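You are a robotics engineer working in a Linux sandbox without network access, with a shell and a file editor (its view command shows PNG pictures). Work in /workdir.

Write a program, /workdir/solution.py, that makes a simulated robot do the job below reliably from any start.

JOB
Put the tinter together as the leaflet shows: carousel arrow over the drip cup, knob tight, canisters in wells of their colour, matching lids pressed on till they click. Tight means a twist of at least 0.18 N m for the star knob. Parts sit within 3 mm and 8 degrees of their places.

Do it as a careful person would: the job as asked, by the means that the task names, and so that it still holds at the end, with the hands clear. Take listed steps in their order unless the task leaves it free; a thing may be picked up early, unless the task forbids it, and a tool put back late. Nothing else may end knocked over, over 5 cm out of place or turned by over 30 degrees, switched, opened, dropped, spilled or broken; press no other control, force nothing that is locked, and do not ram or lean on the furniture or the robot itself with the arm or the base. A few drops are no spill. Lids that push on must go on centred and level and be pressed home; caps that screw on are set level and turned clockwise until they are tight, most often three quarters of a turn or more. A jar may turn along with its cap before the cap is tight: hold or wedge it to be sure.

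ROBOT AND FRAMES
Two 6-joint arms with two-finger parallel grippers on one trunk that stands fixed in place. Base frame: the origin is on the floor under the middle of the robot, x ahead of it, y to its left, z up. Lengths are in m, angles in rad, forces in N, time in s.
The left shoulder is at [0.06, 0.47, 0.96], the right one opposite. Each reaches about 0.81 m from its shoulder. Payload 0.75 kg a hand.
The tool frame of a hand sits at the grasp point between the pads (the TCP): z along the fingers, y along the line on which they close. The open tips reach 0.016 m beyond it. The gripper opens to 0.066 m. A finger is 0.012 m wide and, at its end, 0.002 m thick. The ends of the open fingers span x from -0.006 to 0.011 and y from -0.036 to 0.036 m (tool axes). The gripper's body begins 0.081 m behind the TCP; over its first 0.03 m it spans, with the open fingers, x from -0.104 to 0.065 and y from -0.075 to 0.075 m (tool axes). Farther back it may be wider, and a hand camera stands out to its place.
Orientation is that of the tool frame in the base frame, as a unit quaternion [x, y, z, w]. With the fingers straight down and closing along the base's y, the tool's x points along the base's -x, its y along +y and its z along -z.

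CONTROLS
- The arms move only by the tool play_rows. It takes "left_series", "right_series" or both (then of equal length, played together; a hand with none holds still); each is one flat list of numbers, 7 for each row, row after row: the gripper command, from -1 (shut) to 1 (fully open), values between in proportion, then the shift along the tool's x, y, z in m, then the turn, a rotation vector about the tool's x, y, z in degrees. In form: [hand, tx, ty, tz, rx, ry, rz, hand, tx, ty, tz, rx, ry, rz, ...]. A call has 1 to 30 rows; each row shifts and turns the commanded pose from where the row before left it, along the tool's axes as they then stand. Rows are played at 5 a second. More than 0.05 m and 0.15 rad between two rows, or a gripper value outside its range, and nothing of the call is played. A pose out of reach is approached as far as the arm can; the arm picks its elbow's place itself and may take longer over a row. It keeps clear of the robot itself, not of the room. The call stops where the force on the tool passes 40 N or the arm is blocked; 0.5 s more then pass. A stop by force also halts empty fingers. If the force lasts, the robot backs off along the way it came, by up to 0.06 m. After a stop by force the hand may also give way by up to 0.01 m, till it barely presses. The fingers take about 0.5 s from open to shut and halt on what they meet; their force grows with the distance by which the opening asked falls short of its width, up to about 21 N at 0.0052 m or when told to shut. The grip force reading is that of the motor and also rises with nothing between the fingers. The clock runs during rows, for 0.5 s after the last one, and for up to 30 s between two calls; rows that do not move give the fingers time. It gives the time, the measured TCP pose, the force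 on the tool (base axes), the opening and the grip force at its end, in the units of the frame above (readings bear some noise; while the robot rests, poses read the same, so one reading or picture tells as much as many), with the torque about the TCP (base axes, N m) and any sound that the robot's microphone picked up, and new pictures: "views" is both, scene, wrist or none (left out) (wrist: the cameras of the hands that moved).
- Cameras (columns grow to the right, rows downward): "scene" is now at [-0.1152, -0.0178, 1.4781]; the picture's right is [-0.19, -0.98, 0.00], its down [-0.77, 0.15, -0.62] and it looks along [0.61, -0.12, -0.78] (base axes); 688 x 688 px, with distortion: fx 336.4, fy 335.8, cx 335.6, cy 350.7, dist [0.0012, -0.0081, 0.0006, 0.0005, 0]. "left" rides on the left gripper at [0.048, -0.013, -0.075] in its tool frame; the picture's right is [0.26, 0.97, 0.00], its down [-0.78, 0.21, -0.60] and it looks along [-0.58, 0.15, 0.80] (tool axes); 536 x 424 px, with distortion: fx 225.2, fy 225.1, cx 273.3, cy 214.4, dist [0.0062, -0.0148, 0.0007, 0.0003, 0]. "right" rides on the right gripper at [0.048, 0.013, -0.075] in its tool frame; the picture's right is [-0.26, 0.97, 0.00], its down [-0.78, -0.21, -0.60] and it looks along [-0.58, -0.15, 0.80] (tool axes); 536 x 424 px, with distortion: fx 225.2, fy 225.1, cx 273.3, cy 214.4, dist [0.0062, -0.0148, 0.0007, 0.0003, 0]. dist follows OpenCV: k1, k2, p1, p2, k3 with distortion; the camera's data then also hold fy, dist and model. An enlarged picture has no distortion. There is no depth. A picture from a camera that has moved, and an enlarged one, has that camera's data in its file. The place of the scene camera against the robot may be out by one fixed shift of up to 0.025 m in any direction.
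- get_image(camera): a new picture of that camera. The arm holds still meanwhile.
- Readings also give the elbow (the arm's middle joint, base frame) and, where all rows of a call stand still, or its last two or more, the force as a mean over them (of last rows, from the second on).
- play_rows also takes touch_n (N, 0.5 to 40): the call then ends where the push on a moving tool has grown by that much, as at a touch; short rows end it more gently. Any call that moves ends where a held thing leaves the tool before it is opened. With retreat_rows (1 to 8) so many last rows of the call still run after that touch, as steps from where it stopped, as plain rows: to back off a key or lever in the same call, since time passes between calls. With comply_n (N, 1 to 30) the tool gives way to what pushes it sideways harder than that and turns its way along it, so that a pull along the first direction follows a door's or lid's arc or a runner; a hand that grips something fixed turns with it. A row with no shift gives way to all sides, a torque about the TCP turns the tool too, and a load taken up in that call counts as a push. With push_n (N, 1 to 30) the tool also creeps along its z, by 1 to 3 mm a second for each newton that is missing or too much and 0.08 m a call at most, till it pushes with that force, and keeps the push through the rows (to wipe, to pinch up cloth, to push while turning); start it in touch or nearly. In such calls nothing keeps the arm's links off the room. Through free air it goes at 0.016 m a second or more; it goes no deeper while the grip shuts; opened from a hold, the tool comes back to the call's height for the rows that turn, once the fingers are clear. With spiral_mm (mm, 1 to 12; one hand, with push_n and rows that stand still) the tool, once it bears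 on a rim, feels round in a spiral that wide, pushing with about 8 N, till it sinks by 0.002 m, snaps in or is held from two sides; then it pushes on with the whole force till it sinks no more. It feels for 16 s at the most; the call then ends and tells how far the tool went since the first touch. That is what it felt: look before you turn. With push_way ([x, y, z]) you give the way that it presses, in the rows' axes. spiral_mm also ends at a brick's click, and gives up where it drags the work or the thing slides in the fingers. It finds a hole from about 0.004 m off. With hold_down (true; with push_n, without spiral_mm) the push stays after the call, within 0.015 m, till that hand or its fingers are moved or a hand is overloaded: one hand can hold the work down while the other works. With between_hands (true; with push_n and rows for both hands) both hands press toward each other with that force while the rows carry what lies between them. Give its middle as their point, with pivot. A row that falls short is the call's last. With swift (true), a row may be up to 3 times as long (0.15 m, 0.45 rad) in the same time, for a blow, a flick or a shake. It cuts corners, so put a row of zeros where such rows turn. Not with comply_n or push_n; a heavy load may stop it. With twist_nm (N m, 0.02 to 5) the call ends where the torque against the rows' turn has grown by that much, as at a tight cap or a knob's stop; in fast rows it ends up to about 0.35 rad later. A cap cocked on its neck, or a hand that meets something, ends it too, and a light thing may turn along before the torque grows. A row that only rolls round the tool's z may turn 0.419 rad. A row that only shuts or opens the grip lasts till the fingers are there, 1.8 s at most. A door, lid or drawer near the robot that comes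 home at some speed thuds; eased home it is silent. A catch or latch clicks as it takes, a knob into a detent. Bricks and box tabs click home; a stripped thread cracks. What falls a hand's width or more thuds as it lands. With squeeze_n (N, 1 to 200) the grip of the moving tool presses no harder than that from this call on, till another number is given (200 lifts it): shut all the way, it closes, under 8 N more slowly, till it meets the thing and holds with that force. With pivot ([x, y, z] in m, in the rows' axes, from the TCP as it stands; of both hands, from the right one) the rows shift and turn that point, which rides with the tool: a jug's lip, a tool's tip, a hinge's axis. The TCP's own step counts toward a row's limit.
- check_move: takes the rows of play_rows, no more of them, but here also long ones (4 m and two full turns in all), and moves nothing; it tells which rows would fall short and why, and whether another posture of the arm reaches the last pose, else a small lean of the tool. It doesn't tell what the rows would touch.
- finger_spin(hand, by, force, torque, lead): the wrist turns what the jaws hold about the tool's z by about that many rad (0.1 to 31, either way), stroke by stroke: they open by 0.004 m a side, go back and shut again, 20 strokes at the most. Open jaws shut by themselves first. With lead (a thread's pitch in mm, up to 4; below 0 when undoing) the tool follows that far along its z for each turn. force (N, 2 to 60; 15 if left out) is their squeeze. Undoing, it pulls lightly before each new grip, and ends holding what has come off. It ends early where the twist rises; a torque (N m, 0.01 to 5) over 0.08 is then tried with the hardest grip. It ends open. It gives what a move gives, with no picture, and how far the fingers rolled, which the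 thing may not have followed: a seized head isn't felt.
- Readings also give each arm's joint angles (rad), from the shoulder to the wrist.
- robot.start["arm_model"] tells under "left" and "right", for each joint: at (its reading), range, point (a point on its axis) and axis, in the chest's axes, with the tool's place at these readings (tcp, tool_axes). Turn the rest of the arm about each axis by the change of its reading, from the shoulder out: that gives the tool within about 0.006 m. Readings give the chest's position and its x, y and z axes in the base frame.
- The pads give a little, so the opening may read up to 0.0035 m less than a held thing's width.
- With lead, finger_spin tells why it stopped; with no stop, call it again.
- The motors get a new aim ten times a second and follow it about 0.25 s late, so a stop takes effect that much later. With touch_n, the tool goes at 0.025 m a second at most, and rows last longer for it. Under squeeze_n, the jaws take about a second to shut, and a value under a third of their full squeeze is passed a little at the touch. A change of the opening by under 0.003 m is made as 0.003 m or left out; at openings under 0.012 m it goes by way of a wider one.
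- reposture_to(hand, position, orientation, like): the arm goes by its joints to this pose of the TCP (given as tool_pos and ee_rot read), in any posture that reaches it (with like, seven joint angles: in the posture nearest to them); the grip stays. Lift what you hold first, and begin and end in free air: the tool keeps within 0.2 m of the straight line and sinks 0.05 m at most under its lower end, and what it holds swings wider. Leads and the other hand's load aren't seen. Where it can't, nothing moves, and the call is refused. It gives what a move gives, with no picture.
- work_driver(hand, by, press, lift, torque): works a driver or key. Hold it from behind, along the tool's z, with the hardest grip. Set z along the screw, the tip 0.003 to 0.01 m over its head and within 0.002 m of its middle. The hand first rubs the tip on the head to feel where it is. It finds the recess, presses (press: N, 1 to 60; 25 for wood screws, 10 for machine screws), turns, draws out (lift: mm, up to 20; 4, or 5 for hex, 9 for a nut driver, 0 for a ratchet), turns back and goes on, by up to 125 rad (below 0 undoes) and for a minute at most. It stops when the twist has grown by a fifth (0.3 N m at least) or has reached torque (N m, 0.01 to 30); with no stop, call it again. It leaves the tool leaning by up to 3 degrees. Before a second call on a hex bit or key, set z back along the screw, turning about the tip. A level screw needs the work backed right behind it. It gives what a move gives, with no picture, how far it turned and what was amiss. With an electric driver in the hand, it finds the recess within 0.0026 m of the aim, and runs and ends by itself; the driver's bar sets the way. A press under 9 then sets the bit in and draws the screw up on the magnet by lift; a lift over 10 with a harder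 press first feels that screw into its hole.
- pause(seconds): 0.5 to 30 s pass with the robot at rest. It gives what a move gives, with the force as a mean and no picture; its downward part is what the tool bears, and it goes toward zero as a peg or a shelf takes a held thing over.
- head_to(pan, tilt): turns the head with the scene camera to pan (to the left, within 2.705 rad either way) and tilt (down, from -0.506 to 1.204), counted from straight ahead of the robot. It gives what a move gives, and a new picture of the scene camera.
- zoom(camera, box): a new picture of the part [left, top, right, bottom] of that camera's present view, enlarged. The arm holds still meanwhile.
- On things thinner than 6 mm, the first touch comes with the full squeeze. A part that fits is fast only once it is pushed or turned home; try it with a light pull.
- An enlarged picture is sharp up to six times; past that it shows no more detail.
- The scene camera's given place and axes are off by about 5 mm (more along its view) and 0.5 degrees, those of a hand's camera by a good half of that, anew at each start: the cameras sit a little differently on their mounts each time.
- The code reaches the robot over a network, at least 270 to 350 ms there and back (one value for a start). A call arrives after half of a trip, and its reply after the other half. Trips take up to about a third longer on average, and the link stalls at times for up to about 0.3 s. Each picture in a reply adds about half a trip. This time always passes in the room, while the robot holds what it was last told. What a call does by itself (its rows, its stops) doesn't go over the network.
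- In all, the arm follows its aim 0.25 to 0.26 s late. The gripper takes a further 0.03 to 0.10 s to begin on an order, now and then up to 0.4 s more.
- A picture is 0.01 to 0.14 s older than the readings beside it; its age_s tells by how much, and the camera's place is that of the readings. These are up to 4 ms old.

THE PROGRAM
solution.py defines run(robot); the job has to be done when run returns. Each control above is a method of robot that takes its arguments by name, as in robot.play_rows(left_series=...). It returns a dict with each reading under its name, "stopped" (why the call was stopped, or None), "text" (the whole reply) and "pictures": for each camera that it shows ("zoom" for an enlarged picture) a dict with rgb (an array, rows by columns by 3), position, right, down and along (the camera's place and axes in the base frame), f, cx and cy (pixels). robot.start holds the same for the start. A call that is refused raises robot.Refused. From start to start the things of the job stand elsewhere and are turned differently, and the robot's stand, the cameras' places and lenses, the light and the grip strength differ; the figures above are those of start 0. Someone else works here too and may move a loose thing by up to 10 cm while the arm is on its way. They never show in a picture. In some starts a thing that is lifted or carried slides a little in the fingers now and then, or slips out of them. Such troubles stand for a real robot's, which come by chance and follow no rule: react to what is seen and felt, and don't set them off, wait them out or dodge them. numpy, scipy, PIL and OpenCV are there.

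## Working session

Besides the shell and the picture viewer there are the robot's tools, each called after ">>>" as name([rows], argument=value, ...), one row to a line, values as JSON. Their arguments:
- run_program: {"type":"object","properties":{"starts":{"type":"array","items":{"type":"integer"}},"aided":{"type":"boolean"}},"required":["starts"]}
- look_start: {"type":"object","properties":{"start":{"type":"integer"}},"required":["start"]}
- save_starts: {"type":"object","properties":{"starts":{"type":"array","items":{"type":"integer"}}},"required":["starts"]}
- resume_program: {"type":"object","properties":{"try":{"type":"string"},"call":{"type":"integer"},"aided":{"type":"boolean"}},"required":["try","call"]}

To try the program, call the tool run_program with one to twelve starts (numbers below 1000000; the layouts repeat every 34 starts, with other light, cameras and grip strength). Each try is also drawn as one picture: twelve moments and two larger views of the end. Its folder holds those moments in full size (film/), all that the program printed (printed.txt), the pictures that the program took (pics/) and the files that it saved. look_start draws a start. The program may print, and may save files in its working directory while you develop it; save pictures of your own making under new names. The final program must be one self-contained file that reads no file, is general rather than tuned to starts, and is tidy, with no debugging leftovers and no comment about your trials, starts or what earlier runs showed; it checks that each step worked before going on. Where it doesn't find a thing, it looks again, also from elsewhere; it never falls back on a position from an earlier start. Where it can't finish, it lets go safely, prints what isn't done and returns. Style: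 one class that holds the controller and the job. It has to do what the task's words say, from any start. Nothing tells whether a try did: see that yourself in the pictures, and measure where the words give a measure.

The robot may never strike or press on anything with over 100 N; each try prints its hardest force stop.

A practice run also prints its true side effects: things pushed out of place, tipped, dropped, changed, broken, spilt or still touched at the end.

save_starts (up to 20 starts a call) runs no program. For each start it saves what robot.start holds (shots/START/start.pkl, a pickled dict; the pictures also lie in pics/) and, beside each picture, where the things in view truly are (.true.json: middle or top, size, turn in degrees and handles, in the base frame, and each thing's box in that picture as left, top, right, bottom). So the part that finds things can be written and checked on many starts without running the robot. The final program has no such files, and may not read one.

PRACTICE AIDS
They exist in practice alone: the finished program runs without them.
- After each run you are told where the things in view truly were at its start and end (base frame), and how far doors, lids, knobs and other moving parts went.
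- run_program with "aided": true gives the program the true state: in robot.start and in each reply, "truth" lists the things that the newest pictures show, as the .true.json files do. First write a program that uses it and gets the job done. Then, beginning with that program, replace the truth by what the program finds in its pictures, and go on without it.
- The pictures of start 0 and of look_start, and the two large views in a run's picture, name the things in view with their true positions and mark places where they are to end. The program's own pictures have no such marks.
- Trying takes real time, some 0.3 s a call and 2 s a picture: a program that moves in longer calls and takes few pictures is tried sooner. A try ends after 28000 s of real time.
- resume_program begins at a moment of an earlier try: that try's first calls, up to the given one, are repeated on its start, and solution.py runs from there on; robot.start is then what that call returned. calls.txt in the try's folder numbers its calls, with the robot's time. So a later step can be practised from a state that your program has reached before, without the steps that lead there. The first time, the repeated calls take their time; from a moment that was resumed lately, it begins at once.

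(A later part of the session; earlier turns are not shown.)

```bash
cd /workdir && cat src/c_vision.py src/d_search.py
```

```text
# ---------------------------------------------------------------- edge matching

def view_of(picture):
    """An undistorted picture with its pinhole data and the camera's pose as the robot gives it."""
    focal = np.array([picture['f'], picture.get('fy', picture['f'])])
    centre = np.array([picture['cx'], picture['cy']])
    rgb = np.ascontiguousarray(picture['rgb'])
    blind = np.zeros(rgb.shape[:2], np.uint8)
    if picture.get('dist') is not None:
        lens = np.array([[focal[0], 0, centre[0]], [0, focal[1], centre[1]], [0, 0, 1]])
        dist = np.array(picture['dist'], float)
        rgb = cv2.undistort(rgb, lens, dist)
        blind = (cv2.undistort(blind + 255, lens, dist) < 250).astype(np.uint8)
    blind[[0, -1]] = blind[:, [0, -1]] = 1
    axes = np.column_stack([picture['right'], picture['down'], picture['along']])
    return Record(rgb=cv2.GaussianBlur(rgb.astype(np.float32), (0, 0), 0.6), focal=focal, centre=centre, slopes={},
                  blind=cv2.dilate(blind, np.ones((7, 7), np.uint8)),
                  given=pose(picture['position'], Rotation.from_matrix(axes).as_matrix()))


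def project(view, camera, points):
    local = carry(inverse(camera), points)
    return local[..., :2] / np.maximum(local[..., 2:], 1e-4) * view.focal + view.centre


def rays(view, camera, pixels):
    """Unit directions through the pixels."""
    flat = (np.asarray(pixels, float) - view.centre) / view.focal
    ways = np.concatenate([flat, np.ones_like(flat[..., :1])], -1) @ camera[:3, :3].T
    return ways / np.linalg.norm(ways, axis=-1, keepdims=True)


def mask_fingers(view, mount, width, pieces=(FINGER, KNUCKLE), margin=0.8 * MM):
    """Marks as blind what the fingers hide from the camera at this mount."""
    for piece in pieces:
        for side in (1, -1):
            corners = (piece * MM + [0, width / 2, 0]) * [1, side, 1]
            hull = cv2.convexHull(np.clip(project(view, mount, corners), -2e4, 2e4).astype(np.int32))
            cv2.fillConvexPoly(view.blind, hull, 1)
            cv2.polylines(view.blind, [hull], True, 1, int(4 + 20 * margin * view.focal[0]))


def tone(rgb):
    """Colour on a scale where differences don't depend on exposure or colour cast."""
    return np.log(np.asarray(rgb, np.float32) + 25)


def cast_on_shape(form, origin, ways):
    """Distance and colour of the first face that each ray meets."""
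    depth, colour = np.full(len(ways), np.inf), np.zeros((len(ways), 3))
    rows = np.arange(len(ways))
    if len(form.faces):
        cx, cy, r0, z0, r1, z1, gap_x, gap_y, gap_cos = form.faces.T
        ox, oy, oz = origin[0] - cx, origin[1] - cy, origin[2] - z0
        dx, dy, dz = ways.T[:, :, None]
        flat = z0 == z1
        slope = (r1 - r0) / np.where(flat, 1, z1 - z0)
        radius = r0 + slope * oz
        a, b = dx * dx + dy * dy - (slope * dz) ** 2, ox * dx + oy * dy - radius * slope * dz
        root = np.sqrt(b * b - a * (ox * ox + oy * oy - radius * radius))
        best = np.full(a.shape, np.inf)
        for t in ((-b - root) / a, (-b + root) / a):
            t = np.where(flat, -oz / dz, t)
            x, y = ox + t * dx, oy + t * dy
            r = np.hypot(x, y)
            share = np.where(flat, (r - r0) / (r1 - r0), (oz + t * dz) / (z1 - z0))
            met = (t > 0) & (share >= 0) & (share <= 1) & (x * gap_x + y * gap_y <= gap_cos * r)
            best = np.where(met & (t < best), t, best)
        first = best.argmin(1)
        depth, colour = best[rows, first], form.colours[first]
    for normals, offsets, colours in form.prisms:
        rate = ways @ normals.T
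        t = (offsets - normals @ origin) / rate
        enter = np.where(rate < 0, t, -np.inf)
        first = enter.argmax(1)
        enter = enter[rows, first]
        met = (enter > 0) & (enter < np.where(rate > 0, t, np.inf).min(1)) & (enter < depth)
        depth[met], colour[met] = enter[met], colours[first[met]]
    return depth, colour


def cast(bodies, origin, ways):
    """Distance, colour and index of the body (-1 for the table) that each ray meets first."""
    with np.errstate(all='ignore'):
        depth = np.where(ways[:, 2] < 0, (TABLE_Z - origin[2]) / ways[:, 2], 10.0) + 1e-4
        colour, owner = np.tile(np.array(PAINT['table'], float), (len(ways), 1)), np.full(len(ways), -1)
        for index, thing in enumerate(bodies):
            middle = carry(thing.pose, thing.shape.middle) - origin
            near = np.flatnonzero(middle @ middle - (ways @ middle) ** 2 < thing.shape.reach ** 2)
            if len(near):
                t, paint = cast_on_shape(thing.shape, carry(inverse(thing.pose), origin), ways[near] @ thing.pose[:3, :3])
                first = t < depth[near]
                depth[near[first]], colour[near[first]], owner[near[first]] = t[first], paint[first], index
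    return depth, colour, owner


def outline(form, eye, spacing):
    """Points and tangents along the edges and silhouettes of a shape, seen from eye in its own frame."""
    points, tangents = [], []
    for cx, cy, r, z, gap_x, gap_y, gap_cos in form.circles:
        angles = np.linspace(0, 2 * np.pi, int(np.clip(2 * np.pi * r / spacing, 12, 160)), endpoint=False)
        angles = angles[np.cos(angles) * gap_x + np.sin(angles) * gap_y < gap_cos - 0.03]
        c, s = np.cos(angles), np.sin(angles)
        points.append(np.c_[cx + r * c, cy + r * s, z + 0 * c])
        tangents.append(np.c_[-s, c, 0 * c])
    lines = list(form.lines)
    for cx, cy, r0, z0, r1, z1, gap_x, gap_y, gap_cos in form.faces[form.faces[:, 3] != form.faces[:, 5]]:
        cosine = (r0 + (r1 - r0) / (z1 - z0) * (eye[2] - z0)) / max(np.hypot(eye[0] - cx, eye[1] - cy), 1e-9)
        if abs(cosine) < 1:
            for angle in np.arctan2(eye[1] - cy, eye[0] - cx) + np.array([1, -1]) * np.arccos(cosine):
                c, s = np.cos(angle), np.sin(angle)
                if c * gap_x + s * gap_y < gap_cos:
                    lines.append(np.array([[cx + r0 * c, cy + r0 * s, z0], [cx + r1 * c, cy + r1 * s, z1]]))
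    for start, end in lines:
        length = np.linalg.norm(end - start)
        count = min(int(length * np.linalg.norm(np.cross(end - start, eye - start))
                        / (length * np.linalg.norm(eye - start)) / spacing), 40)
        points.append(start + np.outer((np.arange(count) + 1) / (count + 1), end - start))
        tangents.append(np.tile((end - start) / length, (count, 1)))
    return np.vstack(points), np.vstack(tangents)


def visible_edges(view, camera, bodies, wanted, pitch=5.0):
    """Edge samples of the wanted bodies that the view should show, with the change of tone across each.

    The lids may mirror the lamps; glossy is the change of tone where they do."""
    eye, (height, width) = camera[:3, 3], view.blind.shape
    found = []
    for index in wanted:
        thing = bodies[index]
        middle = carry(inverse(camera) @ thing.pose, thing.shape.middle)
        bound = (np.maximum(view.centre, [width, height] - view.centre) / view.focal) * middle[2]
        if middle[2] < -thing.shape.reach or np.any(np.abs(middle[:2]) > bound + 2 * thing.shape.reach):
            continue
        local, tangents = outline(thing.shape, carry(inverse(thing.pose), eye), pitch * np.linalg.norm(middle) / view.focal[0])
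        points = carry(thing.pose, local)
        pixels = project(view, camera, points)
        along = project(view, camera, points + 1e-4 * tangents @ thing.pose[:3, :3].T) - pixels
        keep = np.all((pixels > 0) & (pixels < [width - 1, height - 1]), 1) & ((points - eye) @ camera[:3, 2] > 0.02)
        keep[keep] = view.blind[pixels[keep, 1].astype(int), pixels[keep, 0].astype(int)] == 0
        normals = along[keep, ::-1] * [-1, 1] / np.linalg.norm(along[keep], axis=1)[:, None]
        found.append((np.full(keep.sum(), index), local[keep], points[keep], pixels[keep], normals))
    if not found:
        found = [(np.zeros(0, int), np.zeros((0, 3)), np.zeros((0, 3)), np.zeros((0, 2)), np.zeros((0, 2)))]
    owner, local, points, pixels, normals = (np.concatenate(column) for column in zip(*found))
    sides = pixels + np.array([-1.6, -0.15, 0.15, 1.6])[:, None, None] * normals
    depth, colour, met = cast(bodies, eye, rays(view, camera, sides.reshape(-1, 2)))
    shiny = np.array([thing.kind == 'lid' for thing in bodies] + [False])[met, None]
    depth, tones = depth.reshape(4, -1), tone(colour).reshape(4, -1, 3)
    sheen = tone(np.where(shiny, 0.8 * colour + 50, colour)).reshape(4, -1, 3)
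    distance = np.linalg.norm(points - eye, axis=1)
    change = tones[3] - tones[0]
    clean = np.linalg.norm(change - (tones[2] - tones[1]), axis=1) < 0.5 * np.linalg.norm(change, axis=1)
    keep = (depth[1:3].max(0) > distance - 0.7 * MM) & (np.abs(depth[1:3] - distance).min(0) < 4 * MM)
    keep &= (depth.min(0) > distance - 12 * MM) & clean & (np.linalg.norm(change, axis=1) > 0.25)
    return Record(owner=owner[keep], local=local[keep], points=points[keep], pixels=pixels[keep], normals=normals[keep],
                  change=change[keep], glossy=(sheen[3] - sheen[0])[keep])


def some(edges, chosen):
    return Record(**{name: column[chosen] for name, column in vars(edges).items()})


def likeness(seen, expected):
    """0 to 1: how well a change of tone agrees with the expected one; shadows make brightness count for less."""
    seen, expected = (change - 0.6 * change.mean(-1, keepdims=True) for change in (seen, expected))
    size = np.linalg.norm(expected, axis=-1)
    along = np.sum(seen * expected, -1) / size
    agreement = np.clip(along / (np.linalg.norm(seen, axis=-1) + 0.01), 0, 1)
    return agreement ** 6 * np.clip(along / size / 0.5, 0, 1)


def edge_scores(view, pixels, normals, change, blur):
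    """Mean likeness of the edges for each row of trial pixels (trials x edges x 2), on a blurred picture."""
    if blur not in view.slopes:
        soft = cv2.GaussianBlur(tone(view.rgb), (0, 0), blur)
        view.slopes[blur] = [cv2.Sobel(soft, cv2.CV_32F, k, 1 - k, scale=0.2 * np.hypot(blur, 1)) for k in (1, 0)]
    scores = []
    normals = np.broadcast_to(normals, pixels.shape).astype(np.float32)
    for part in np.array_split(np.arange(len(pixels)), len(pixels) // 4000 + 1):
        where = pixels[part].astype(np.float32)
        dx, dy = (cv2.remap(slope, where, None, cv2.INTER_NEAREST) for slope in view.slopes[blur])
        scores.append(likeness(dx * normals[part, :, :1] + dy * normals[part, :, 1:], change).mean(1))
    return np.concatenate(scores)


def image_motion(view, camera, points, pivot):
    """Pixel motion (points x 2 x 6) of the points when they are shifted and turned about the pivot."""
    local = carry(inverse(camera), points)
    by_shift = np.zeros((len(points), 2, 3))
    by_shift[:, 0, 0] = by_shift[:, 1, 1] = 1
    by_shift[:, :, 2] = -local[:, :2] / local[:, 2:]
    by_shift = (by_shift * view.focal[:, None] / local[:, 2, None, None]) @ camera[:3, :3].T
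    return np.concatenate([by_shift, np.cross((points - pivot)[:, None], by_shift)], 2)


def rough_step(view, camera, edges, pivot, doubt):
    """The step of these edges about the pivot that suits the picture best: a narrowing random search."""
    dice = np.random.default_rng(0)
    edges = some(edges, dice.permutation(len(edges.owner))[:220])
    if len(edges.owner) < 8:
        return np.zeros(6)
    motion = image_motion(view, camera, edges.points, pivot) @ doubt
    reach = np.median(np.linalg.norm(motion, axis=(1, 2)))
    trials = np.vstack([np.zeros(6), 1.3 * dice.standard_normal((1200, 6))])
    for narrowing in (0.4, 0.2, 0.1, 0):
        blur = float(np.clip(2 ** np.round(np.log2(reach * (narrowing + 0.05) * 0.5)), 1, 4))
        pixels = edges.pixels + np.einsum('nij,tj->tni', motion, trials, optimize=True)
        scores = edge_scores(view, pixels, edges.normals, edges.change, blur)
        best = trials[np.argsort(-scores * np.exp(-0.01 * np.sum(trials ** 2, 1)))[:10]]
        trials = np.vstack([best, np.repeat(best, 50, 0) + narrowing * dice.standard_normal((500, 6))])
    return doubt @ best[0]


def match_edges(view, edges, reach):
    """For each sample, the offset along its normal to the likeliest edge in the picture, and its likeness."""
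    if not len(edges.owner):
        return np.zeros(0), np.zeros(0)
    offsets = np.arange(-reach - 3, reach + 3.1, 0.5)
    across = edges.normals[:, None, ::-1] * [-1, 1]
    where = edges.pixels[:, None] + offsets[:, None] * edges.normals[:, None]
    profile = sum(cv2.remap(view.rgb, (where + k * across).astype(np.float32), None, cv2.INTER_LINEAR,
                            borderMode=cv2.BORDER_REPLICATE) for k in (-1.2, 0, 1.2)) / 3
    tones = tone(profile)
    like = np.maximum(*(likeness(tones[:, 10:-2] - tones[:, 2:-10], change[:, None]) for change in (edges.change, edges.glossy)))
    rise = np.sum((profile[:, 2:] - profile[:, :-2]) * edges.change[:, None], 2)
    before, here, after = rise[:, 4:-6], rise[:, 5:-5], rise[:, 6:-4]
    peak = (here >= before) & (here > after) & (here > 0)
    offsets = offsets[6:-6]
    strength = np.sqrt(np.abs(here) / (np.abs(here).max(1, keepdims=True) + 1e-6))
    best = np.argmax(peak * like * strength / (1 + (offsets / reach) ** 2), 1)
    at = np.arange(len(best)), best
    bend = np.minimum(before[at] + after[at] - 2 * here[at], -1e-6)
    return offsets[best] + np.clip(0.25 * (before[at] - after[at]) / bend, -0.5, 0.5), like[at] * peak[at]


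def fit(views, camera, camera_spread, bodies, spreads, reaches=(5, 3, 2)):
    """Refines the camera's pose and those of the bodies in spreads (index -> spread) on the views' edges.

    Bodies are changed in place and get .seen (edge samples) and .support (the share that matched).
    Returns the camera's pose and its covariance."""
    wanted = list(spreads)
    scale = block_diag(camera_spread, *spreads.values())
    starts, camera_start = [bodies[i].pose for i in wanted], camera
    state = np.zeros(len(scale))
    for reach in reaches:
        rows, gaps, likes, owners = [np.zeros((0, len(scale)))], [[]], [[]], [[]]
        for view in views:
            edges = visible_edges(view, camera, bodies, wanted)
            gap, like = match_edges(view, edges, reach)
            row = np.zeros((len(gap), len(scale)))
            row[:, :6] = -np.einsum('ni,nij->nj', edges.normals, image_motion(view, camera, edges.points, camera[:3, 3]))
            for k, index in enumerate(wanted, 1):
                own = edges.owner == index
                motion = image_motion(view, camera, edges.points[own], bodies[index].pose[:3, 3])
                row[own, 6 * k:6 * k + 6] = np.einsum('ni,nij->nj', edges.normals[own], motion)
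            for column, part in zip((rows, gaps, likes, owners), (row @ scale, gap, like, edges.owner)):
                column.append(part)
        rows, gaps, likes, owners = map(np.concatenate, (rows, gaps, likes, owners))
        step = np.zeros(len(scale))
        for width in np.geomspace(reach, max(0.2 * reach, 0.5), 6):
            weights = likes * (likes > 0.15) / (1 + ((gaps - rows @ step) / width) ** 2) ** 2
< truncated lines 264-281 >
...])) for name, side in (('finger', 1), ('other finger', -1))]
    mask_fingers(view, mount, width, [KNUCKLE], 3 * MM)
    camera, _ = fit([view], aloft @ mount, spread(2, 2, 2, .2, .2, .2), fingers, dict.fromkeys((0, 1), FIXED),
                    reaches=(12, 6, 3, 2))
    return inverse(aloft) @ camera, min(finger.support for finger in fingers)


# ---------------------------------------------------------------- finding parts on the table

SMALL_TURN = 25 * DEG


def panorama(views):
    """One wide view from several enlargements by the same camera."""
    first = views[0]
    camera, corners = first.given, []
    for view in views:
        height, width = view.blind.shape
        ways = rays(view, view.given, [(0, 0), (width, 0), (0, height), (width, height)])
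        corners.append(project(first, camera, camera[:3, 3] + ways))
    low, high = np.min(corners, (0, 1)), np.max(corners, (0, 1))
    width, height = (high - low).astype(int)
    whole = Record(rgb=np.zeros((height, width, 3), np.float32), blind=np.ones((height, width), np.uint8),
                   focal=first.focal, centre=first.centre - low, given=camera, slopes={})
    for view, corner in zip(views, corners):
        frame = np.float32([(0, 0), (1, 0), (0, 1), (1, 1)]) * np.float32(view.blind.shape[::-1])
        warp = cv2.getPerspectiveTransform(frame, np.float32(corner - low))
        new = (cv2.warpPerspective(1 - view.blind, warp, (width, height)) > 0) & (whole.blind > 0)
        rgb = cv2.warpPerspective(view.rgb, warp, (width, height))
        if np.any(whole.blind == 0):
            both = (cv2.warpPerspective(1 - view.blind, warp, (width, height)) > 0) & ~new
            rgb *= whole.rgb[both].mean(0) / rgb[both].mean(0) if both.any() else 1
        whole.rgb[new], whole.blind[new] = rgb[new], 0
    return whole


def table_spots(pitch, ahead=(0.22, 0.86), aside=(-0.78, 0.60)):
    x, y = np.meshgrid(np.arange(*ahead, pitch), np.arange(*aside, pitch))
    return np.c_[x.ravel(), y.ravel(), np.full(x.size, TABLE_Z)]


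def tint(rgb):
    """Hue and brightness, on scales where a difference of 1 means another paint."""
    rgb = np.asarray(rgb, np.float32) + 12
    light = rgb.sum(-1, keepdims=True)
    return np.concatenate([rgb / light / 0.1, np.log(light) / 0.75], -1)


def resemblance(seen, expected):
    """0 to 1: how alike two tints are."""
    return 1 / (1 + 0.7 * np.sum((seen - expected) ** 2, -1)) ** 2


def sampled(image, pixels):
    column, row = np.moveaxis(np.clip(pixels + 0.5, 0, np.array(image.shape[1::-1]) - 1).astype(int), -1, 0)
    return image[row, column]


def balance(view, camera):
    """Gives the view its tints, corrected for exposure and colour cast by the colour of the table."""
    rgb = np.where(view.blind[..., None], np.nan, view.rgb)
    table = np.nanmedian(sampled(rgb, project(view, camera, table_spots(0.01, (0.28, 0.76), (-0.6, 0.5)))), 0)
    view.tints = tint(rgb * (PAINT['table'] / table))


def cleared(view, camera, known):
    """The view with the known things, and all that lies beyond the table, painted over in the table's tint."""
    bare = np.uint8(resemblance(view.tints, tint(PAINT['table'])) > 0.6)
    bare = cv2.morphologyEx(bare, cv2.MORPH_OPEN, np.ones((int(view.focal[0] / 25),) * 2, np.uint8))
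    table = cv2.fillConvexPoly(0 * bare, cv2.convexHull(cv2.findNonZero(bare)), 1) if bare.any() else bare
    grid = np.mgrid[1:bare.shape[1]:3, 1:bare.shape[0]:3].T
    owner = cast(known, camera[:3, 3], rays(view, camera, grid.reshape(-1, 2)))[2].reshape(grid.shape[:2])
    free = cv2.resize(cv2.erode(np.uint8(owner < 0), None), bare.shape[::-1], interpolation=cv2.INTER_NEAREST) & table & ~view.blind
    return Record(**{**vars(view), 'tints': np.where(free[..., None], view.tints, tint(PAINT['table']))})


def patch_round(view, camera, thing, count=56):
    """A square grid of pixels that covers the body."""
    middle = carry(thing.pose, thing.shape.middle)
    half = 1.2 * thing.shape.reach * view.focal[0] / carry(inverse(camera), middle)[2]
    steps = np.linspace(-half, half, count)
    return project(view, camera, middle) + np.stack(np.meshgrid(steps, steps), -1).reshape(-1, 2)


def telling(tints):
    """Which of these tints can be told from the table's."""
    return resemblance(tints, tint(PAINT['table'])) < 0.5


def swatches(view, camera, thing, count=56):
    """Points on a body, the more the more telling its paint, points just round it, and the tints expected there."""
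    ways = rays(view, camera, patch_round(view, camera, thing, count))
    depth, colour, owner = cast([thing], camera[:3, 3], ways)
    apart, nearest = distance_transform_edt(owner.reshape(count, count) < 0, return_indices=True)
    points = camera[:3, 3] + ways * depth.reshape(count, count)[tuple(nearest)].reshape(-1, 1)
    dice, tints = np.random.default_rng(0), tint(colour)
    weights = telling(tints) * (1 - resemblance(tints, tint(PAINT['table']))) ** 2
    inside = dice.choice(len(ways), (24, 3), p=weights / weights.sum(dtype=float))
    chosen = np.c_[inside, dice.choice(np.flatnonzero((apart > 1.5) & (apart < 4)), 24)].ravel()
    return points[chosen], tints[chosen]


def likely_poses(view, camera, name, rest, yaws, spots):
    """Yields poses on the table for a shape that rests like this, first those whose colours best suit the picture.

    A yaw of None stands for a round shape."""
    eye, scored = camera[:3, 3], []
    bearings = np.arctan2(*(spots - eye)[:, 1::-1].T)
    middle = np.linalg.norm(project(view, camera, spots) - np.array(view.blind.shape[::-1]) / 2, axis=1).argmin()
    for yaw in yaws:
        turns = bearings if yaw is None else np.full(len(spots), yaw)
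        stand = upright(spots[middle], turns[middle])
        points, tints = swatches(view, camera, body(name, stand @ rest))
        left = np.arange(len(spots))
        for used in (16, len(points)):
            left = left[:len(spots) // 15 + 200] if used > 16 else left
            x, y, z = carry(inverse(stand), points[:used]).T
            c, s = np.cos(turns[left, None]), np.sin(turns[left, None])
            places = spots[left, None] + np.stack([c * x - s * y, s * x + c * y, z + 0 * c], -1)
            alike = resemblance(sampled(view.tints, project(view, camera, places)), tints[:used])
            shown = np.sum(~np.isnan(alike), 1)
            scores = np.nansum(np.log(0.05 + alike), 1) / np.maximum(shown, 1) - 9 * (shown < 0.35 * used)
            left, scores = left[np.argsort(-scores)], np.sort(scores)[::-1]
        scored.append(np.c_[scores, spots[left], turns[left]])
    scored = np.vstack(scored)
    while len(scored):
        best = scored[scored[:, 0].argmax()]
        yield upright(best[1:4], best[4]) @ rest
        turned = (np.abs(wrapped(scored[:, 4] - best[4])) > 35 * DEG) & lies(rest)
        scored = scored[turned | (np.linalg.norm(scored[:, 1:4] - best[1:4], axis=1) > 0.022)]


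def best_turn(view, camera, known, thing, trust=0):
    """The turn about its own axis at which a body's edges best suit the picture; trust counts in favour of small ones."""
    scores, period = {}, TURN_PERIOD[thing.kind]
    for turn in wrapped(np.arange(0, period, 7.5 * DEG), period):
        trial = body(thing.name, spun(thing.pose, turn))
        edges = visible_edges(view, camera, known + [trial], [len(known)], 2.5)
        gaps, likes = match_edges(view, edges, 3)
        scores[turn] = np.sum(likes / (1 + (gaps / 2) ** 2) - 0.2) + trust * (abs(turn) < SMALL_TURN)
    return max(scores, key=scores.get)


def best_roll(view, camera, thing):
    """The pose of a lying body, rolled about its own axis to where its colours best suit the picture."""
    pixels = patch_round(view, camera, thing)
    seen, ways = sampled(view.tints, pixels), rays(view, camera, pixels)
    frames = [spun(thing.pose, turn) for turn in np.arange(0, 360, 6) * DEG]
    return max((frame for frame in frames if frame[2, 0] > -0.42), key=lambda frame: np.nansum(
        np.log(0.05 + resemblance(seen, tint(cast([body(thing.name, frame)], camera[:3, 3], ways)[1])))))


def turned_over(thing):
    return thing.pose @ flipped(2 * thing.shape.half[2] / MM)


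def other_side_shows(view, camera, thing):
    """About 0 where the picture shows a body shaded as it stands on the map, and 1 where as it would be if turned over."""
    pixels = patch_round(view, camera, thing, 80)
    _, (this, that), owners = zip(*(cast([Record(pose=frame, shape=SHAPES[thing.name])], camera[:3, 3], rays(view, camera, pixels))
                                    for frame in (thing.pose, turned_over(thing))))
    inside = cv2.erode(np.uint8(np.min(owners, 0) == 0).reshape(80, 80), None).ravel() > sampled(view.blind, pixels)
    if inside.sum() < 50:
        return 0.0
    seen, other = ((tone(rgb) - tone(this))[inside] for rgb in (sampled(view.rgb, pixels), that))
    return np.sum(seen * (other - other.mean(0))) / np.sum((other - other.mean(0)) ** 2)


def tumbled(thing):
    """How far a lying part may be from where it was taken to be; it may be propped on something."""
    axis = thing.pose[:3, 2]
    return spread(2.5, 3, 0.2, 2, 1.5, 4, about_z(np.arctan2(axis[1], axis[0])))


def refitted(view, camera, known, thing):
    """A copy of a standing body, fitted anew as one that may be some millimetres off and turned, or perched on its seat."""
    trial, doubt = body(thing.name, thing.pose), spread(3, 3, 4, 3, 3, 5) if thing.seat else spread(3, 3, 0, 0, 0, 5)
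    bodies, index = known + [trial], len(known)
    edges = visible_edges(view, camera, bodies, [index])
    trial.pose = nudged(trial.pose, rough_step(view, camera, edges, trial.pose[:3, 3], doubt))
    for reaches in ((7, 4), (4, 2, 2)):
        if trial.kind in TURN_PERIOD:
            trial.pose = spun(trial.pose, best_turn(view, camera, known, trial))
        fit([view], camera, FIXED, bodies, {index: doubt}, reaches)
    return trial


def colour_support(view, camera, bodies, index):
    """How well the picture shows the body's colours where they differ from the table's."""
    pixels = patch_round(view, camera, bodies[index], 40)
    _, colour, owner = cast(bodies, camera[:3, 3], rays(view, camera, pixels))
    seen = sampled(view.tints, pixels)
    own = (owner == index) & telling(tint(colour)) & ~np.isnan(seen[:, 0])
    return resemblance(seen[own], tint(colour[own])).sum() / max(own.sum(), 5)


def cover(view, camera, thing):
    """The share that a body covers of what isn't table in the picture round it."""
    pixels = patch_round(view, camera, thing)
    strange = telling(sampled(view.tints, pixels))
    return np.sum(cast([thing], camera[:3, 3], rays(view, camera, pixels))[2][strange] == 0) / max(strange.sum(), 1)


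def in_view(view, camera, spots):
    return spots[np.all(np.abs(project(view, camera, spots) / view.blind.shape[::-1] - 0.5) < 0.5, 1)]


def score(view, camera, bodies, index):
    thing = bodies[index]
    return thing.support * min(thing.seen / 17, 1) * colour_support(view, camera, bodies, index)


def search_fallen(view, camera, known, name, count):
    """Fallen bodies of this name that the view may show beside the known ones, with scores."""
    kind, found = name.split()[-1], []
    view, spots = cleared(view, camera, known), in_view(view, camera, table_spots(0.003))
    strange = cv2.blur(np.float32(telling(view.tints)), (int(view.focal[0] / 50),) * 2)
    spots = spots[sampled(strange, project(view, camera, spots + 0.018 * UP)) > 0.2]
    for rest in FALLEN.get(kind, []) if len(spots) else []:
        for frame in islice(likely_poses(view, camera, name, rest, HEADINGS[::2] if lies(rest) else [None], spots), 3 * count + 5):
            thing = body(name, frame)
            bodies, index, doubt = known + [thing], len(known), tumbled(thing) if lies(rest) else spread(3, 3, 0, 0, 0, 5)
            edges = visible_edges(view, camera, bodies, [index], 3)
            thing.pose = nudged(frame, rough_step(view, camera, edges, frame[:3, 3], 1.5 * doubt))
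            fit([view], camera, FIXED, bodies, {index: doubt}, (4, 2))
            if kind in TURN_PERIOD and thing.support > 0.25:
                thing.pose = best_roll(view, camera, thing)
                fit([view], camera, FIXED, bodies, {index: doubt}, (3, 2))
            if (plain := score(view, camera, bodies, index)) > 0.14:
                thing.score = plain * cover(view, camera, thing)
                found.append(thing)
    return found


def search(view, camera, known, name, count):
    """Standing bodies of this name that the view may show beside the known ones, with scores."""
    kind, large = name.split()[-1], SHAPES[name].reach > 0.08
    spots = table_spots(0.007, (0.6, 0.86), (-0.25, 0.35)) if kind == 'leaflet' else table_spots(0.007 if large else 0.003)
    spots, rest = in_view(view, camera, spots), pose(UP * 6 * MM * (kind == 'plunger'))
    yaws = {'leaflet': range(-20, 21, 5), 'base': range(-40, 41, 10), 'carousel': range(0, 360, 20)}.get(kind)
    found, doubt = [], spread(12, 12, 0, 0, 0, 6) if large else spread(3, 3, 0, 0, 0, 5)
    frames = likely_poses(view, camera, name, rest, [None] if yaws is None else np.array(yaws) * DEG, spots)
    free = (frame for frame in frames if not any(clash(body(name, frame), other) for other in known))
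    for frame in islice(free, 2 * count + 3):
        thing = body(name, frame)
        bodies, index = known + [thing], len(known)
        if large:
            edges = visible_edges(view, camera, bodies, [index], 3)
            thing.pose = nudged(frame, rough_step(view, camera, edges, frame[:3, 3], doubt))
        fit([view], camera, FIXED, bodies, {index: doubt}, (6, 3, 2))
        if yaws is None and kind in TURN_PERIOD and thing.support > 0.3:
            thing.pose = spun(thing.pose, best_turn(view, camera, known, thing))
            fit([view], camera, FIXED, bodies, {index: doubt}, (3, 2))
        thing.score = score(view, camera, bodies, index)
        found.append(thing)
    return [thing for thing in found if thing.score > (0.05 if large else 0.15)]


def best_apart(found, known, count):
    """The likeliest of the bodies that were found, so far as they clash with nothing."""
    chosen = []
    for thing in sorted(found, key=lambda other: -other.score):
        if len(chosen) < count and not any(clash(thing, other) for other in known + chosen):
            chosen.append(thing)
    return chosen


def clash(one, other):
    """Whether the middle of one body lies within the other's bounds, or nearly."""
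    if (one.kind, other.kind) == ('plunger', 'rack') or lies(one.pose) and stands(other.pose) and one.name != other.name:
        return False
    gaps = carry(inverse(other.pose) @ one.pose, one.shape.middle * UP) - other.shape.middle
    depth = one.shape.half[2] if stands(one.pose) and stands(other.pose) else 0.008
    return np.all(np.abs(gaps) < other.shape.half * [0.7, 0.7, 1] + [0.008, 0.008, depth])
```

```bash
cd /workdir && sed -n 255,285p src/c_vision.py && cat src/e_arm.py src/f_plan.py
```

```text
                own = edges.owner == index
                motion = image_motion(view, camera, edges.points[own], bodies[index].pose[:3, 3])
                row[own, 6 * k:6 * k + 6] = np.einsum('ni,nij->nj', edges.normals[own], motion)
            for column, part in zip((rows, gaps, likes, owners), (row @ scale, gap, like, edges.owner)):
                column.append(part)
        rows, gaps, likes, owners = map(np.concatenate, (rows, gaps, likes, owners))
        step = np.zeros(len(scale))
        for width in np.geomspace(reach, max(0.2 * reach, 0.5), 6):
            weights = likes * (likes > 0.15) / (1 + ((gaps - rows @ step) / width) ** 2) ** 2
            system = (rows.T * weights) @ rows + np.eye(len(scale))
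            step = np.linalg.solve(system, rows.T @ (weights * gaps) - state)
        state += step
        moves = (scale @ state).reshape(-1, 6)
        camera = nudged(camera_start, moves[0])
        for index, start, move in zip(wanted, starts, moves[1:]):
            bodies[index].pose = nudged(start, move)
    good = (np.abs(gaps - rows @ step) < 1.0) & (likes > 0.25)
    for index in wanted:
        own = owners == index
        bodies[index].seen, bodies[index].support = own.sum(), good[own].sum() / max(own.sum(), 1)
    return camera, camera_spread @ np.linalg.inv(system)[:6, :6] @ camera_spread.T


def find_mount(view, mount, width):
    """The camera's true pose in the tool frame, from the outline of the fingers, and the share that matched."""
    aloft = pose([0, 0, 2], rotation([np.pi, 0, 0]))
    fingers = [body(name, aloft @ pose([0, side * width / 2, 0])) for name, side in (('finger', 1), ('other finger', -1))]
    mask_fingers(view, mount, width, [KNUCKLE], 3 * MM)
    camera, _ = fit([view], aloft @ mount, spread(2, 2, 2, .2, .2, .2), fingers, dict.fromkeys((0, 1), FIXED),
                    reaches=(12, 6, 3, 2))
    return inverse(aloft) @ camera, min(finger.support for finger in fingers)

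# ---------------------------------------------------------------- arm geometry

TRUNK_FRONT, TRUNK_TOP, TABLE_HALF_WIDTH = 0.21, 0.845, 0.6
SOFTNESS = np.array([15, 2.8, 3.0, 14, 8, 0]) * 1e-3
FRICTION = np.array([5, 3, 7, 2.4, 1.9, 4.7]) * 1e-3
FIRST_DOUBT = block_diag(np.eye(6) * 2.3 * DEG, spread(14, 14, 5, .7, .7, .7), spread(1.5, 1.5, 1.5, .7, .7, .7)) ** 2
DRIFT = block_diag(np.eye(6) * 0.04 * DEG, spread(.5, .5, .4, 0, 0, 0), spread(0, 0, 0, .08, .08, .08)) ** 2


def leaning(heading, lean):
    """Tool axes for fingers that lean out toward the heading and close level, the camera on top."""
    return about_z(heading + np.pi) @ about_y(np.pi + lean)


def linkage(model, chest):
    """Lengths and limits of an arm from the robot's own model; its dummy third joint is left out."""
    points, at = np.array(model['point']), model['at']
    upper = points[3] - points[1]
    return Record(shoulder=points[1] + chest, sense=np.sign(model['axis'][0][2]), upper=np.linalg.norm(upper),
                  crook=np.arcsin(np.cross(UP, upper) @ model['axis'][1] / np.linalg.norm(upper)) - at[1],
                  fore=np.linalg.norm(points[5] - points[3]), hand=np.linalg.norm(model['tcp'] - points[5]),
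                  limits=np.delete(model['range'], 2, 0))


def forward(link, q):
    """Tool pose, elbow and wrist for six joint angles."""
    waist = about_z(link.sense * q[0])
    elbow = link.shoulder + waist @ about_y(q[1] + link.crook) @ UP * link.upper
    fore = waist @ about_y(q[1] + q[2])
    wrist = elbow + fore @ UP * link.fore
    axes = fore @ about_z(link.sense * q[3]) @ about_y(q[4]) @ about_z(link.sense * q[5])
    return pose(wrist + axes @ UP * link.hand, axes), elbow, wrist


def joints_for(link, tool):
    """Joint angles for a tool pose, one set for each way to hold the wrist; none if it is out of reach."""
    reach = tool[:3, 3] - tool[:3, 2] * link.hand - link.shoulder
    span = np.linalg.norm(reach)
    if not 0.12 < span < link.upper + link.fore:
        return []
    waist, slope = np.arctan2(reach[1], reach[0]), np.arccos(reach[2] / span)
    upper = slope - np.arccos((span ** 2 + link.upper ** 2 - link.fore ** 2) / (2 * span * link.upper))
    fore = slope + np.arccos((span ** 2 + link.fore ** 2 - link.upper ** 2) / (2 * span * link.fore))
    rest = (about_z(waist) @ about_y(fore)).T @ tool[:3, :3]
    rolls = link.sense * np.array([np.arctan2(rest[1, 2], rest[0, 2]), np.arctan2(rest[2, 1], -rest[2, 0])])
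    start, pitch = [link.sense * waist, upper - link.crook, fore - upper + link.crook], np.arccos(np.clip(rest[2, 2], -1, 1))
    return [np.array([*start, rolls[0], pitch, rolls[1]]),
            np.array([*start, wrapped(rolls[0] + np.pi), -pitch, wrapped(rolls[1] + np.pi)])]


def nearest(postures, like):
    if not postures:
        raise RuntimeError('a pose is out of reach')
    return min((like + wrapped(q - like) for q in postures), key=lambda q: np.abs(q - like).sum())


def true_tool(arm, q, error=None):
    """Where the tool truly is at these readings, given the errors of the joints, the mounting and the hand."""
    error = arm.error if error is None else error
    return nudged(forward(arm.link, q + error[:6])[0], error[6:12], arm.link.shoulder) @ nudged(np.eye(4), error[12:])


def readings_for(arm, tool):
    """The joint readings at which the tool truly has this pose."""
    mounting = nudged(np.eye(4), arm.error[6:12], arm.link.shoulder)
    nominal = inverse(mounting) @ tool @ inverse(nudged(np.eye(4), arm.error[12:]))
    return [q - arm.error[:6] for q in joints_for(arm.link, nominal)]


def calibrate(arm, slopes, camera, covariance):
    """Kalman update of the arm's errors from where its camera was found to be."""
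    expected = slopes @ arm.doubt @ slopes.T
    gain = arm.doubt @ slopes.T @ np.linalg.inv(expected)
    for _ in range(3):
        arm.error = arm.error + gain @ step_between(true_tool(arm, arm.joints) @ arm.mount, camera)
    arm.doubt = arm.doubt - gain @ (expected - covariance) @ gain.T


def give_and_friction(link, q, load):
    """How far the soft joints give under gravity and a downward load on the tool, and how far friction holds them back."""
    def energy(angles):
        tool, elbow, wrist = forward(link, angles)
        hand = 0.8 * (wrist[2] + 0.08 * tool[2, 2]) + 0.12 * carry(tool, (-0.05, 0, -0.11))[2]
        return 9.81 * (0.75 * elbow[2] + 0.35 * wrist[2] + hand) + load * tool[2, 3]

    torques = (energy(q) - np.array([energy(q + change) for change in 1e-4 * np.eye(6)])) / 1e-4
    return SOFTNESS * torques, FRICTION + [0, 1.27e-3 * abs(torques[1]), 0, 0, 0, 0]


def strain(link, q, load):
    """A cost for nearing the torque, about 12 N m, at which the shoulder can no longer lift."""
    return (max(abs(give_and_friction(link, q, load)[0][1]) / SOFTNESS[1] - 11, 0) / 0.35) ** 2


def awkwardness(link, q):
    """A cost for nearness to joint limits, a straight elbow or a straight wrist; infinite if too near."""
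    margins = np.minimum(q - link.limits[:, 0], link.limits[:, 1] - q)
    margins = np.r_[margins - 0.06, q[2] - link.crook - 0.3, abs(q[4]) - 0.2]
    return np.sum((0.08 / (margins + 0.04)) ** 2) if margins.min() > 0 else np.inf


# ---------------------------------------------------------------- room for the hand

def skin(corners, pitch):
    """Points over the faces of the convex solid round the corners (mm)."""
    points = []
    for triangle in corners[ConvexHull(corners).simplices]:
        count = int(np.ptp(triangle, axis=0).max() / pitch * 2) + 1
        points += [np.array([i, j, count - i - j]) @ triangle / count for i in range(count + 1) for j in range(count + 1 - i)]
    cells = np.unique(np.round(np.array(points) / pitch), axis=0, return_index=True)[1]
    return np.vstack([corners, np.array(points)[cells]]) * MM


FINGER_SKIN = np.vstack([skin(FINGER, 9), skin(KNUCKLE, 14)])
HAND_SKIN = np.vstack([skin(np.array(list(product(*sides)), float), 16) for sides in (
    [(-35, 35), (-85, 85), (-130, -68)], [(-104, -30), (-30, 30), (-140, -81)], [(30, 65), (-40, 40), (-115, -75)])])
PAD, FINGERTIP = np.array([4, 0, 10]) * MM, FINGER[0] * MM


def hand_points(arm, q, opening):
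    """Points (x, y, z, radius) that fill out the hand and the forearm.

    The fingertips count as a little higher than they are: they are meant to come near what a part stands on."""
    tool = true_tool(arm, q)
    fingers = np.vstack([(FINGER_SKIN + [0, opening / 2, 0]) * [1, side, 1] for side in (1, -1)])
    raised = np.outer(np.clip(0.4 * fingers[:, 2] + 4 * MM, 0, 8 * MM), UP)
    points = np.vstack([carry(tool, fingers) + raised, carry(tool, HAND_SKIN)])
    _, elbow, wrist = forward(arm.link, q + arm.error[:6])
    limb = np.vstack([np.linspace(elbow, wrist, 9), np.linspace(wrist, carry(tool, [0, 0, -0.13]), 3)])
    return np.vstack([np.c_[points, np.zeros(len(points))], np.c_[limb, np.full(len(limb), 0.045)]])


def gaps_to(bodies, points):
    """The least distance of the points (x, y, z, radius) from each body, then from the table and the trunk.

    The room under the carousel counts as taken, since hands come from above."""
    places, radii = points[:, :3], points[:, 3]
    gaps = np.full(len(bodies), 0.05)
    for index, thing in enumerate(bodies):
        local = carry(inverse(thing.pose), places)
        near = np.all(np.abs(local - thing.shape.middle) < thing.shape.half + 0.05 + radii[:, None], 1)
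        if near.any():
            x, y, z = local[near].T[:, :, None]
            cx, cy, r0, z0, r1, z1 = thing.shape.faces[thing.shape.faces[:, 5] > thing.shape.faces[:, 3], :6].T
            below = z0 - z - (0.07 if thing.kind == 'carousel' else 0)
            apart = [np.maximum(np.hypot(x - cx, y - cy) - np.maximum(r0, r1), np.maximum(below, z - z1))]
            apart += [np.max(local[near] @ normals.T - offsets, 1)[:, None] for normals, offsets, _ in thing.shape.prisms]
            gaps[index] = min(0.05, np.min(np.hstack(apart).min(1) - radii[near]))
    trunk = np.maximum(places[:, 0] - TRUNK_FRONT, places[:, 2] - TRUNK_TOP)
    return np.r_[gaps, np.min(places[:, 2] - radii) - TABLE_Z, np.min(trunk - radii)]


# ---------------------------------------------------------------- choosing grasps

LEANS, EITHER_LEAN = np.arange(0, 61, 10) * DEG, np.arange(-60, 61, 10) * DEG
STEEP_LEANS, ANY_LEAN = np.array([-50, -40, 40, 50]) * DEG, HEADINGS - 170 * DEG
SHOVING_LEANS = np.array([-55, -45, -30, -10, 10, 30, 40]) * DEG
HOVER, LIFT, RACK_DEPTH, KNOB_PITCH, LID_SNAP = 20 * MM, 45 * MM, 24 * MM, 1.25 * MM, 3 * MM
WAYSIDE = (0.3, 0.0)
STOCK = {'carousel': 1, 'base': 1, 'leaflet': 1, **{f'{paint} {kind}': 1 for kind in ('canister', 'lid') for paint in WELL_ANGLES},
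         'cup': 1, 'stirrer': 4, 'plunger': 4, 'knob': 1, 'spacer': 1}
STEPS = [[('cup', 'base')], [('carousel', 'base')], [('spacer', 'carousel')], [('knob', 'base')],
         [(paint + ' canister', 'carousel') for paint in WELL_ANGLES],
         *([(name.format(paint), paint + ' canister') for paint in WELL_ANGLES] for name in ('stirrer', '{} lid', 'plunger'))]
LOOSE, SEATED, UNSURE = spread(1.2, 1.2, 0, 0, 0, 3), spread(.5, .5, 0, 0, 0, .5), spread(1, 1, 2, 1, 1, 1)


def is_loose(thing):
    """Whether this is a part that has yet to be fitted."""
    return thing.kind in HANDLING and (thing.seat is None or thing.seat.wayside)


def shows(thing):
    """Whether pictures can tell if this is in its place; the black parts show too little in their seats."""
    return not (thing.seat and thing.kind in ('knob', 'stirrer'))


def is_watched(thing):
    """Whether this is a part that may get out of place and that shows well enough to tell."""
    return is_loose(thing) and shows(thing) or thing.kind in ('canister', 'lid', 'plunger')


def play_of(thing):
    """How far a thing may be from where the map has it; a stirrer shows too little in its canister to be corrected."""
    if thing.seat and thing.seat.wayside and thing.kind != 'plunger' and shows(thing):
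        return UNSURE
    if thing.seat:
        return FIXED if thing.kind == 'stirrer' else SEATED
    if lies(thing.pose):
        return tumbled(thing) / 2
    return SEATED if thing.kind == 'base' else LOOSE


def grasp_on(part, lean, heading):
    """The tool's pose in the frame of the part that it holds."""
    axes = leaning(heading, lean)
    return pose(part.handling.height * UP - axes @ PAD, axes)


def grasps_at(arm, part, frame, rise, obstacles, leans=LEANS):
    """Rows (cost, lean, heading, six joints) for the ways to hold a part at the frame and to lift it by rise."""
    rows = []
    obstacles = [other for other in obstacles
                 if np.linalg.norm(other.pose[:2, 3] - frame[:2, 3]) < 0.25 + other.shape.reach]
    for lean, heading in product(leans, HEADINGS):
        tool = frame @ grasp_on(part, lean, heading)
        slant, roll = np.arccos(np.clip(-tool[2, 2], -1, 1)), np.arcsin(abs(tool[2, 1]) * 0.999)
        if slant > 65 * DEG or roll > 35 * DEG:
            continue
        high = readings_for(arm, shifted(tool, rise * UP))
        for q in readings_for(arm, tool) if high else []:
            cost = max(awkwardness(arm.link, q), awkwardness(arm.link, nearest(high, q)))
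            if cost < np.inf:
                gaps = gaps_to(obstacles, hand_points(arm, q, part.handling.opening))
                if gaps.min() > 3 * MM:
                    cost += np.sum((7 * MM / gaps) ** 2) + ((slant - 30 * DEG) / (25 * DEG)) ** 2 + (roll / (15 * DEG)) ** 2
                    rows.append([cost + strain(arm.link, q, part.handling.weight), lean, heading, *q])
    return np.array(rows).reshape(-1, 9)


def best_pair(takes, puts, period):
    """The cheapest way to take a part that also serves to put it down: cost, take, put.

    Without a period the part may be put down at any turn."""
    if not len(takes) or not len(puts):
        return np.inf, None, None
    change = takes[:, None] - puts
    costs = takes[:, :1] + puts[:, 0] + 0.15 * np.sum(change[..., 6:] ** 2, -1)
    costs[np.abs(change[..., 1]) > DEG] = np.inf
    if period:
        costs[np.abs(wrapped(change[..., 2])) > DEG] = np.inf
    take, put = np.unravel_index(costs.argmin(), costs.shape)
    return costs[take, put], takes[take], puts[put]


def cheapest(moves):
    return min(moves, key=lambda move: move.cost, default=Record(cost=np.inf))


def seat_on(host, name, wayside=False):
    """Where a part of this name comes to rest on its host before it is fastened, and how deep it enters there."""
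    kind, angle = name.split()[-1], WELL_ANGLES.get(name.split()[0], 0)
    place = {'cup': (RING_OFFSET, 0, 8), 'carousel': (0, 0, 70), 'spacer': (0, 0, 34), 'knob': (0, 0, 120.4),
             'canister': (WELL_RADIUS * np.cos(angle), WELL_RADIUS * np.sin(angle), 6.4),
             'stirrer': (0, 0, 4), 'lid': (0, 0, 70.8), 'plunger': (BARREL_OFFSET, 0, 3)}[kind]
    local = upright(np.array(place) * MM, angle * (kind == 'canister'))
    return Record(wayside=wayside, host=host, local=local, mouths=HANDLING[kind].mouths, depth=HANDLING[kind].mouths[0])


def seat_at(frame, depth=0.0):
    """A place on the table, or this deep in the rack, where a part rests for a while."""
    return Record(wayside=True, host=None, local=frame, mouths=[depth] if depth else [], depth=depth)


def pose_of(seat):
    return seat.local if seat.host is None else seat.host.pose @ seat.local


def finished_top(base):
    """The carousel and what stands on it, as they will be at the end."""
    bodies = [body('carousel', base.pose @ seat_on(base, 'carousel').local)]
    for paint in WELL_ANGLES:
        canister = body(paint + ' canister', bodies[0].pose @ seat_on(bodies[0], paint + ' canister').local)
        bodies += [canister] + [body(name, canister.pose @ seat_on(canister, name).local) for name in ('stirrer', paint + ' lid', 'plunger')]
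    return bodies


def rim_points(part, frame):
    """Points (x, y, z, radius) along the edges of the part at this pose."""
    points = carry(frame, np.vstack([outline(part.shape, eye, 10 * MM)[0] for eye in np.eye(3)[:2]]))
    return np.c_[points, np.zeros(len(points))]


def shoves(part):
    """Yields strokes of a fingertip along the table: start, end, and the pose in which each should leave the part."""
    walls = ConvexHull(rim_points(part, part.pose)[:, :2]).equations
    middle, radius = carry(part.pose, part.shape.middle), part.shape.reach / 2
    for heading, share in product(HEADINGS[::2], (-0.8, 0, 0.8) if lies(part.pose) else [0]):
        way, motion = about_z(heading)[:, 0], np.eye(4)
        aim = middle + share * part.shape.half[2] * part.pose[:3, 2]
        tips = [*aim[:2], TABLE_Z] + np.outer(np.arange(-0.2, 0.1, 2 * MM), way)
        tips = tips[np.argmax(np.max(tips[:, :2] @ walls[:, :2].T + walls[:, 2], 1) < 14 * MM):][:46]
        for count, tip in enumerate(tips):
            gaps, centre = walls @ [*carry(inverse(motion), tip)[:2], 1], carry(motion, middle)
            force = (way - motion[:3, :2] @ walls[gaps.argmax(), :2]) / 2
            moment = np.cross(tip - centre, force)[2] / radius
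            step = np.r_[force, 0, 0, moment / radius] * max(4 * MM - gaps.max(), 0) / (1 + moment ** 2)
            motion = nudged(motion, step, centre)
            if count in (25, 45):
                yield tips[0], tip, motion @ part.pose


def footprint(part):
    """The radius within which a standing part stays, however it is turned."""
    return np.max(np.abs(part.shape.middle[:2]) + part.shape.half[:2])
```

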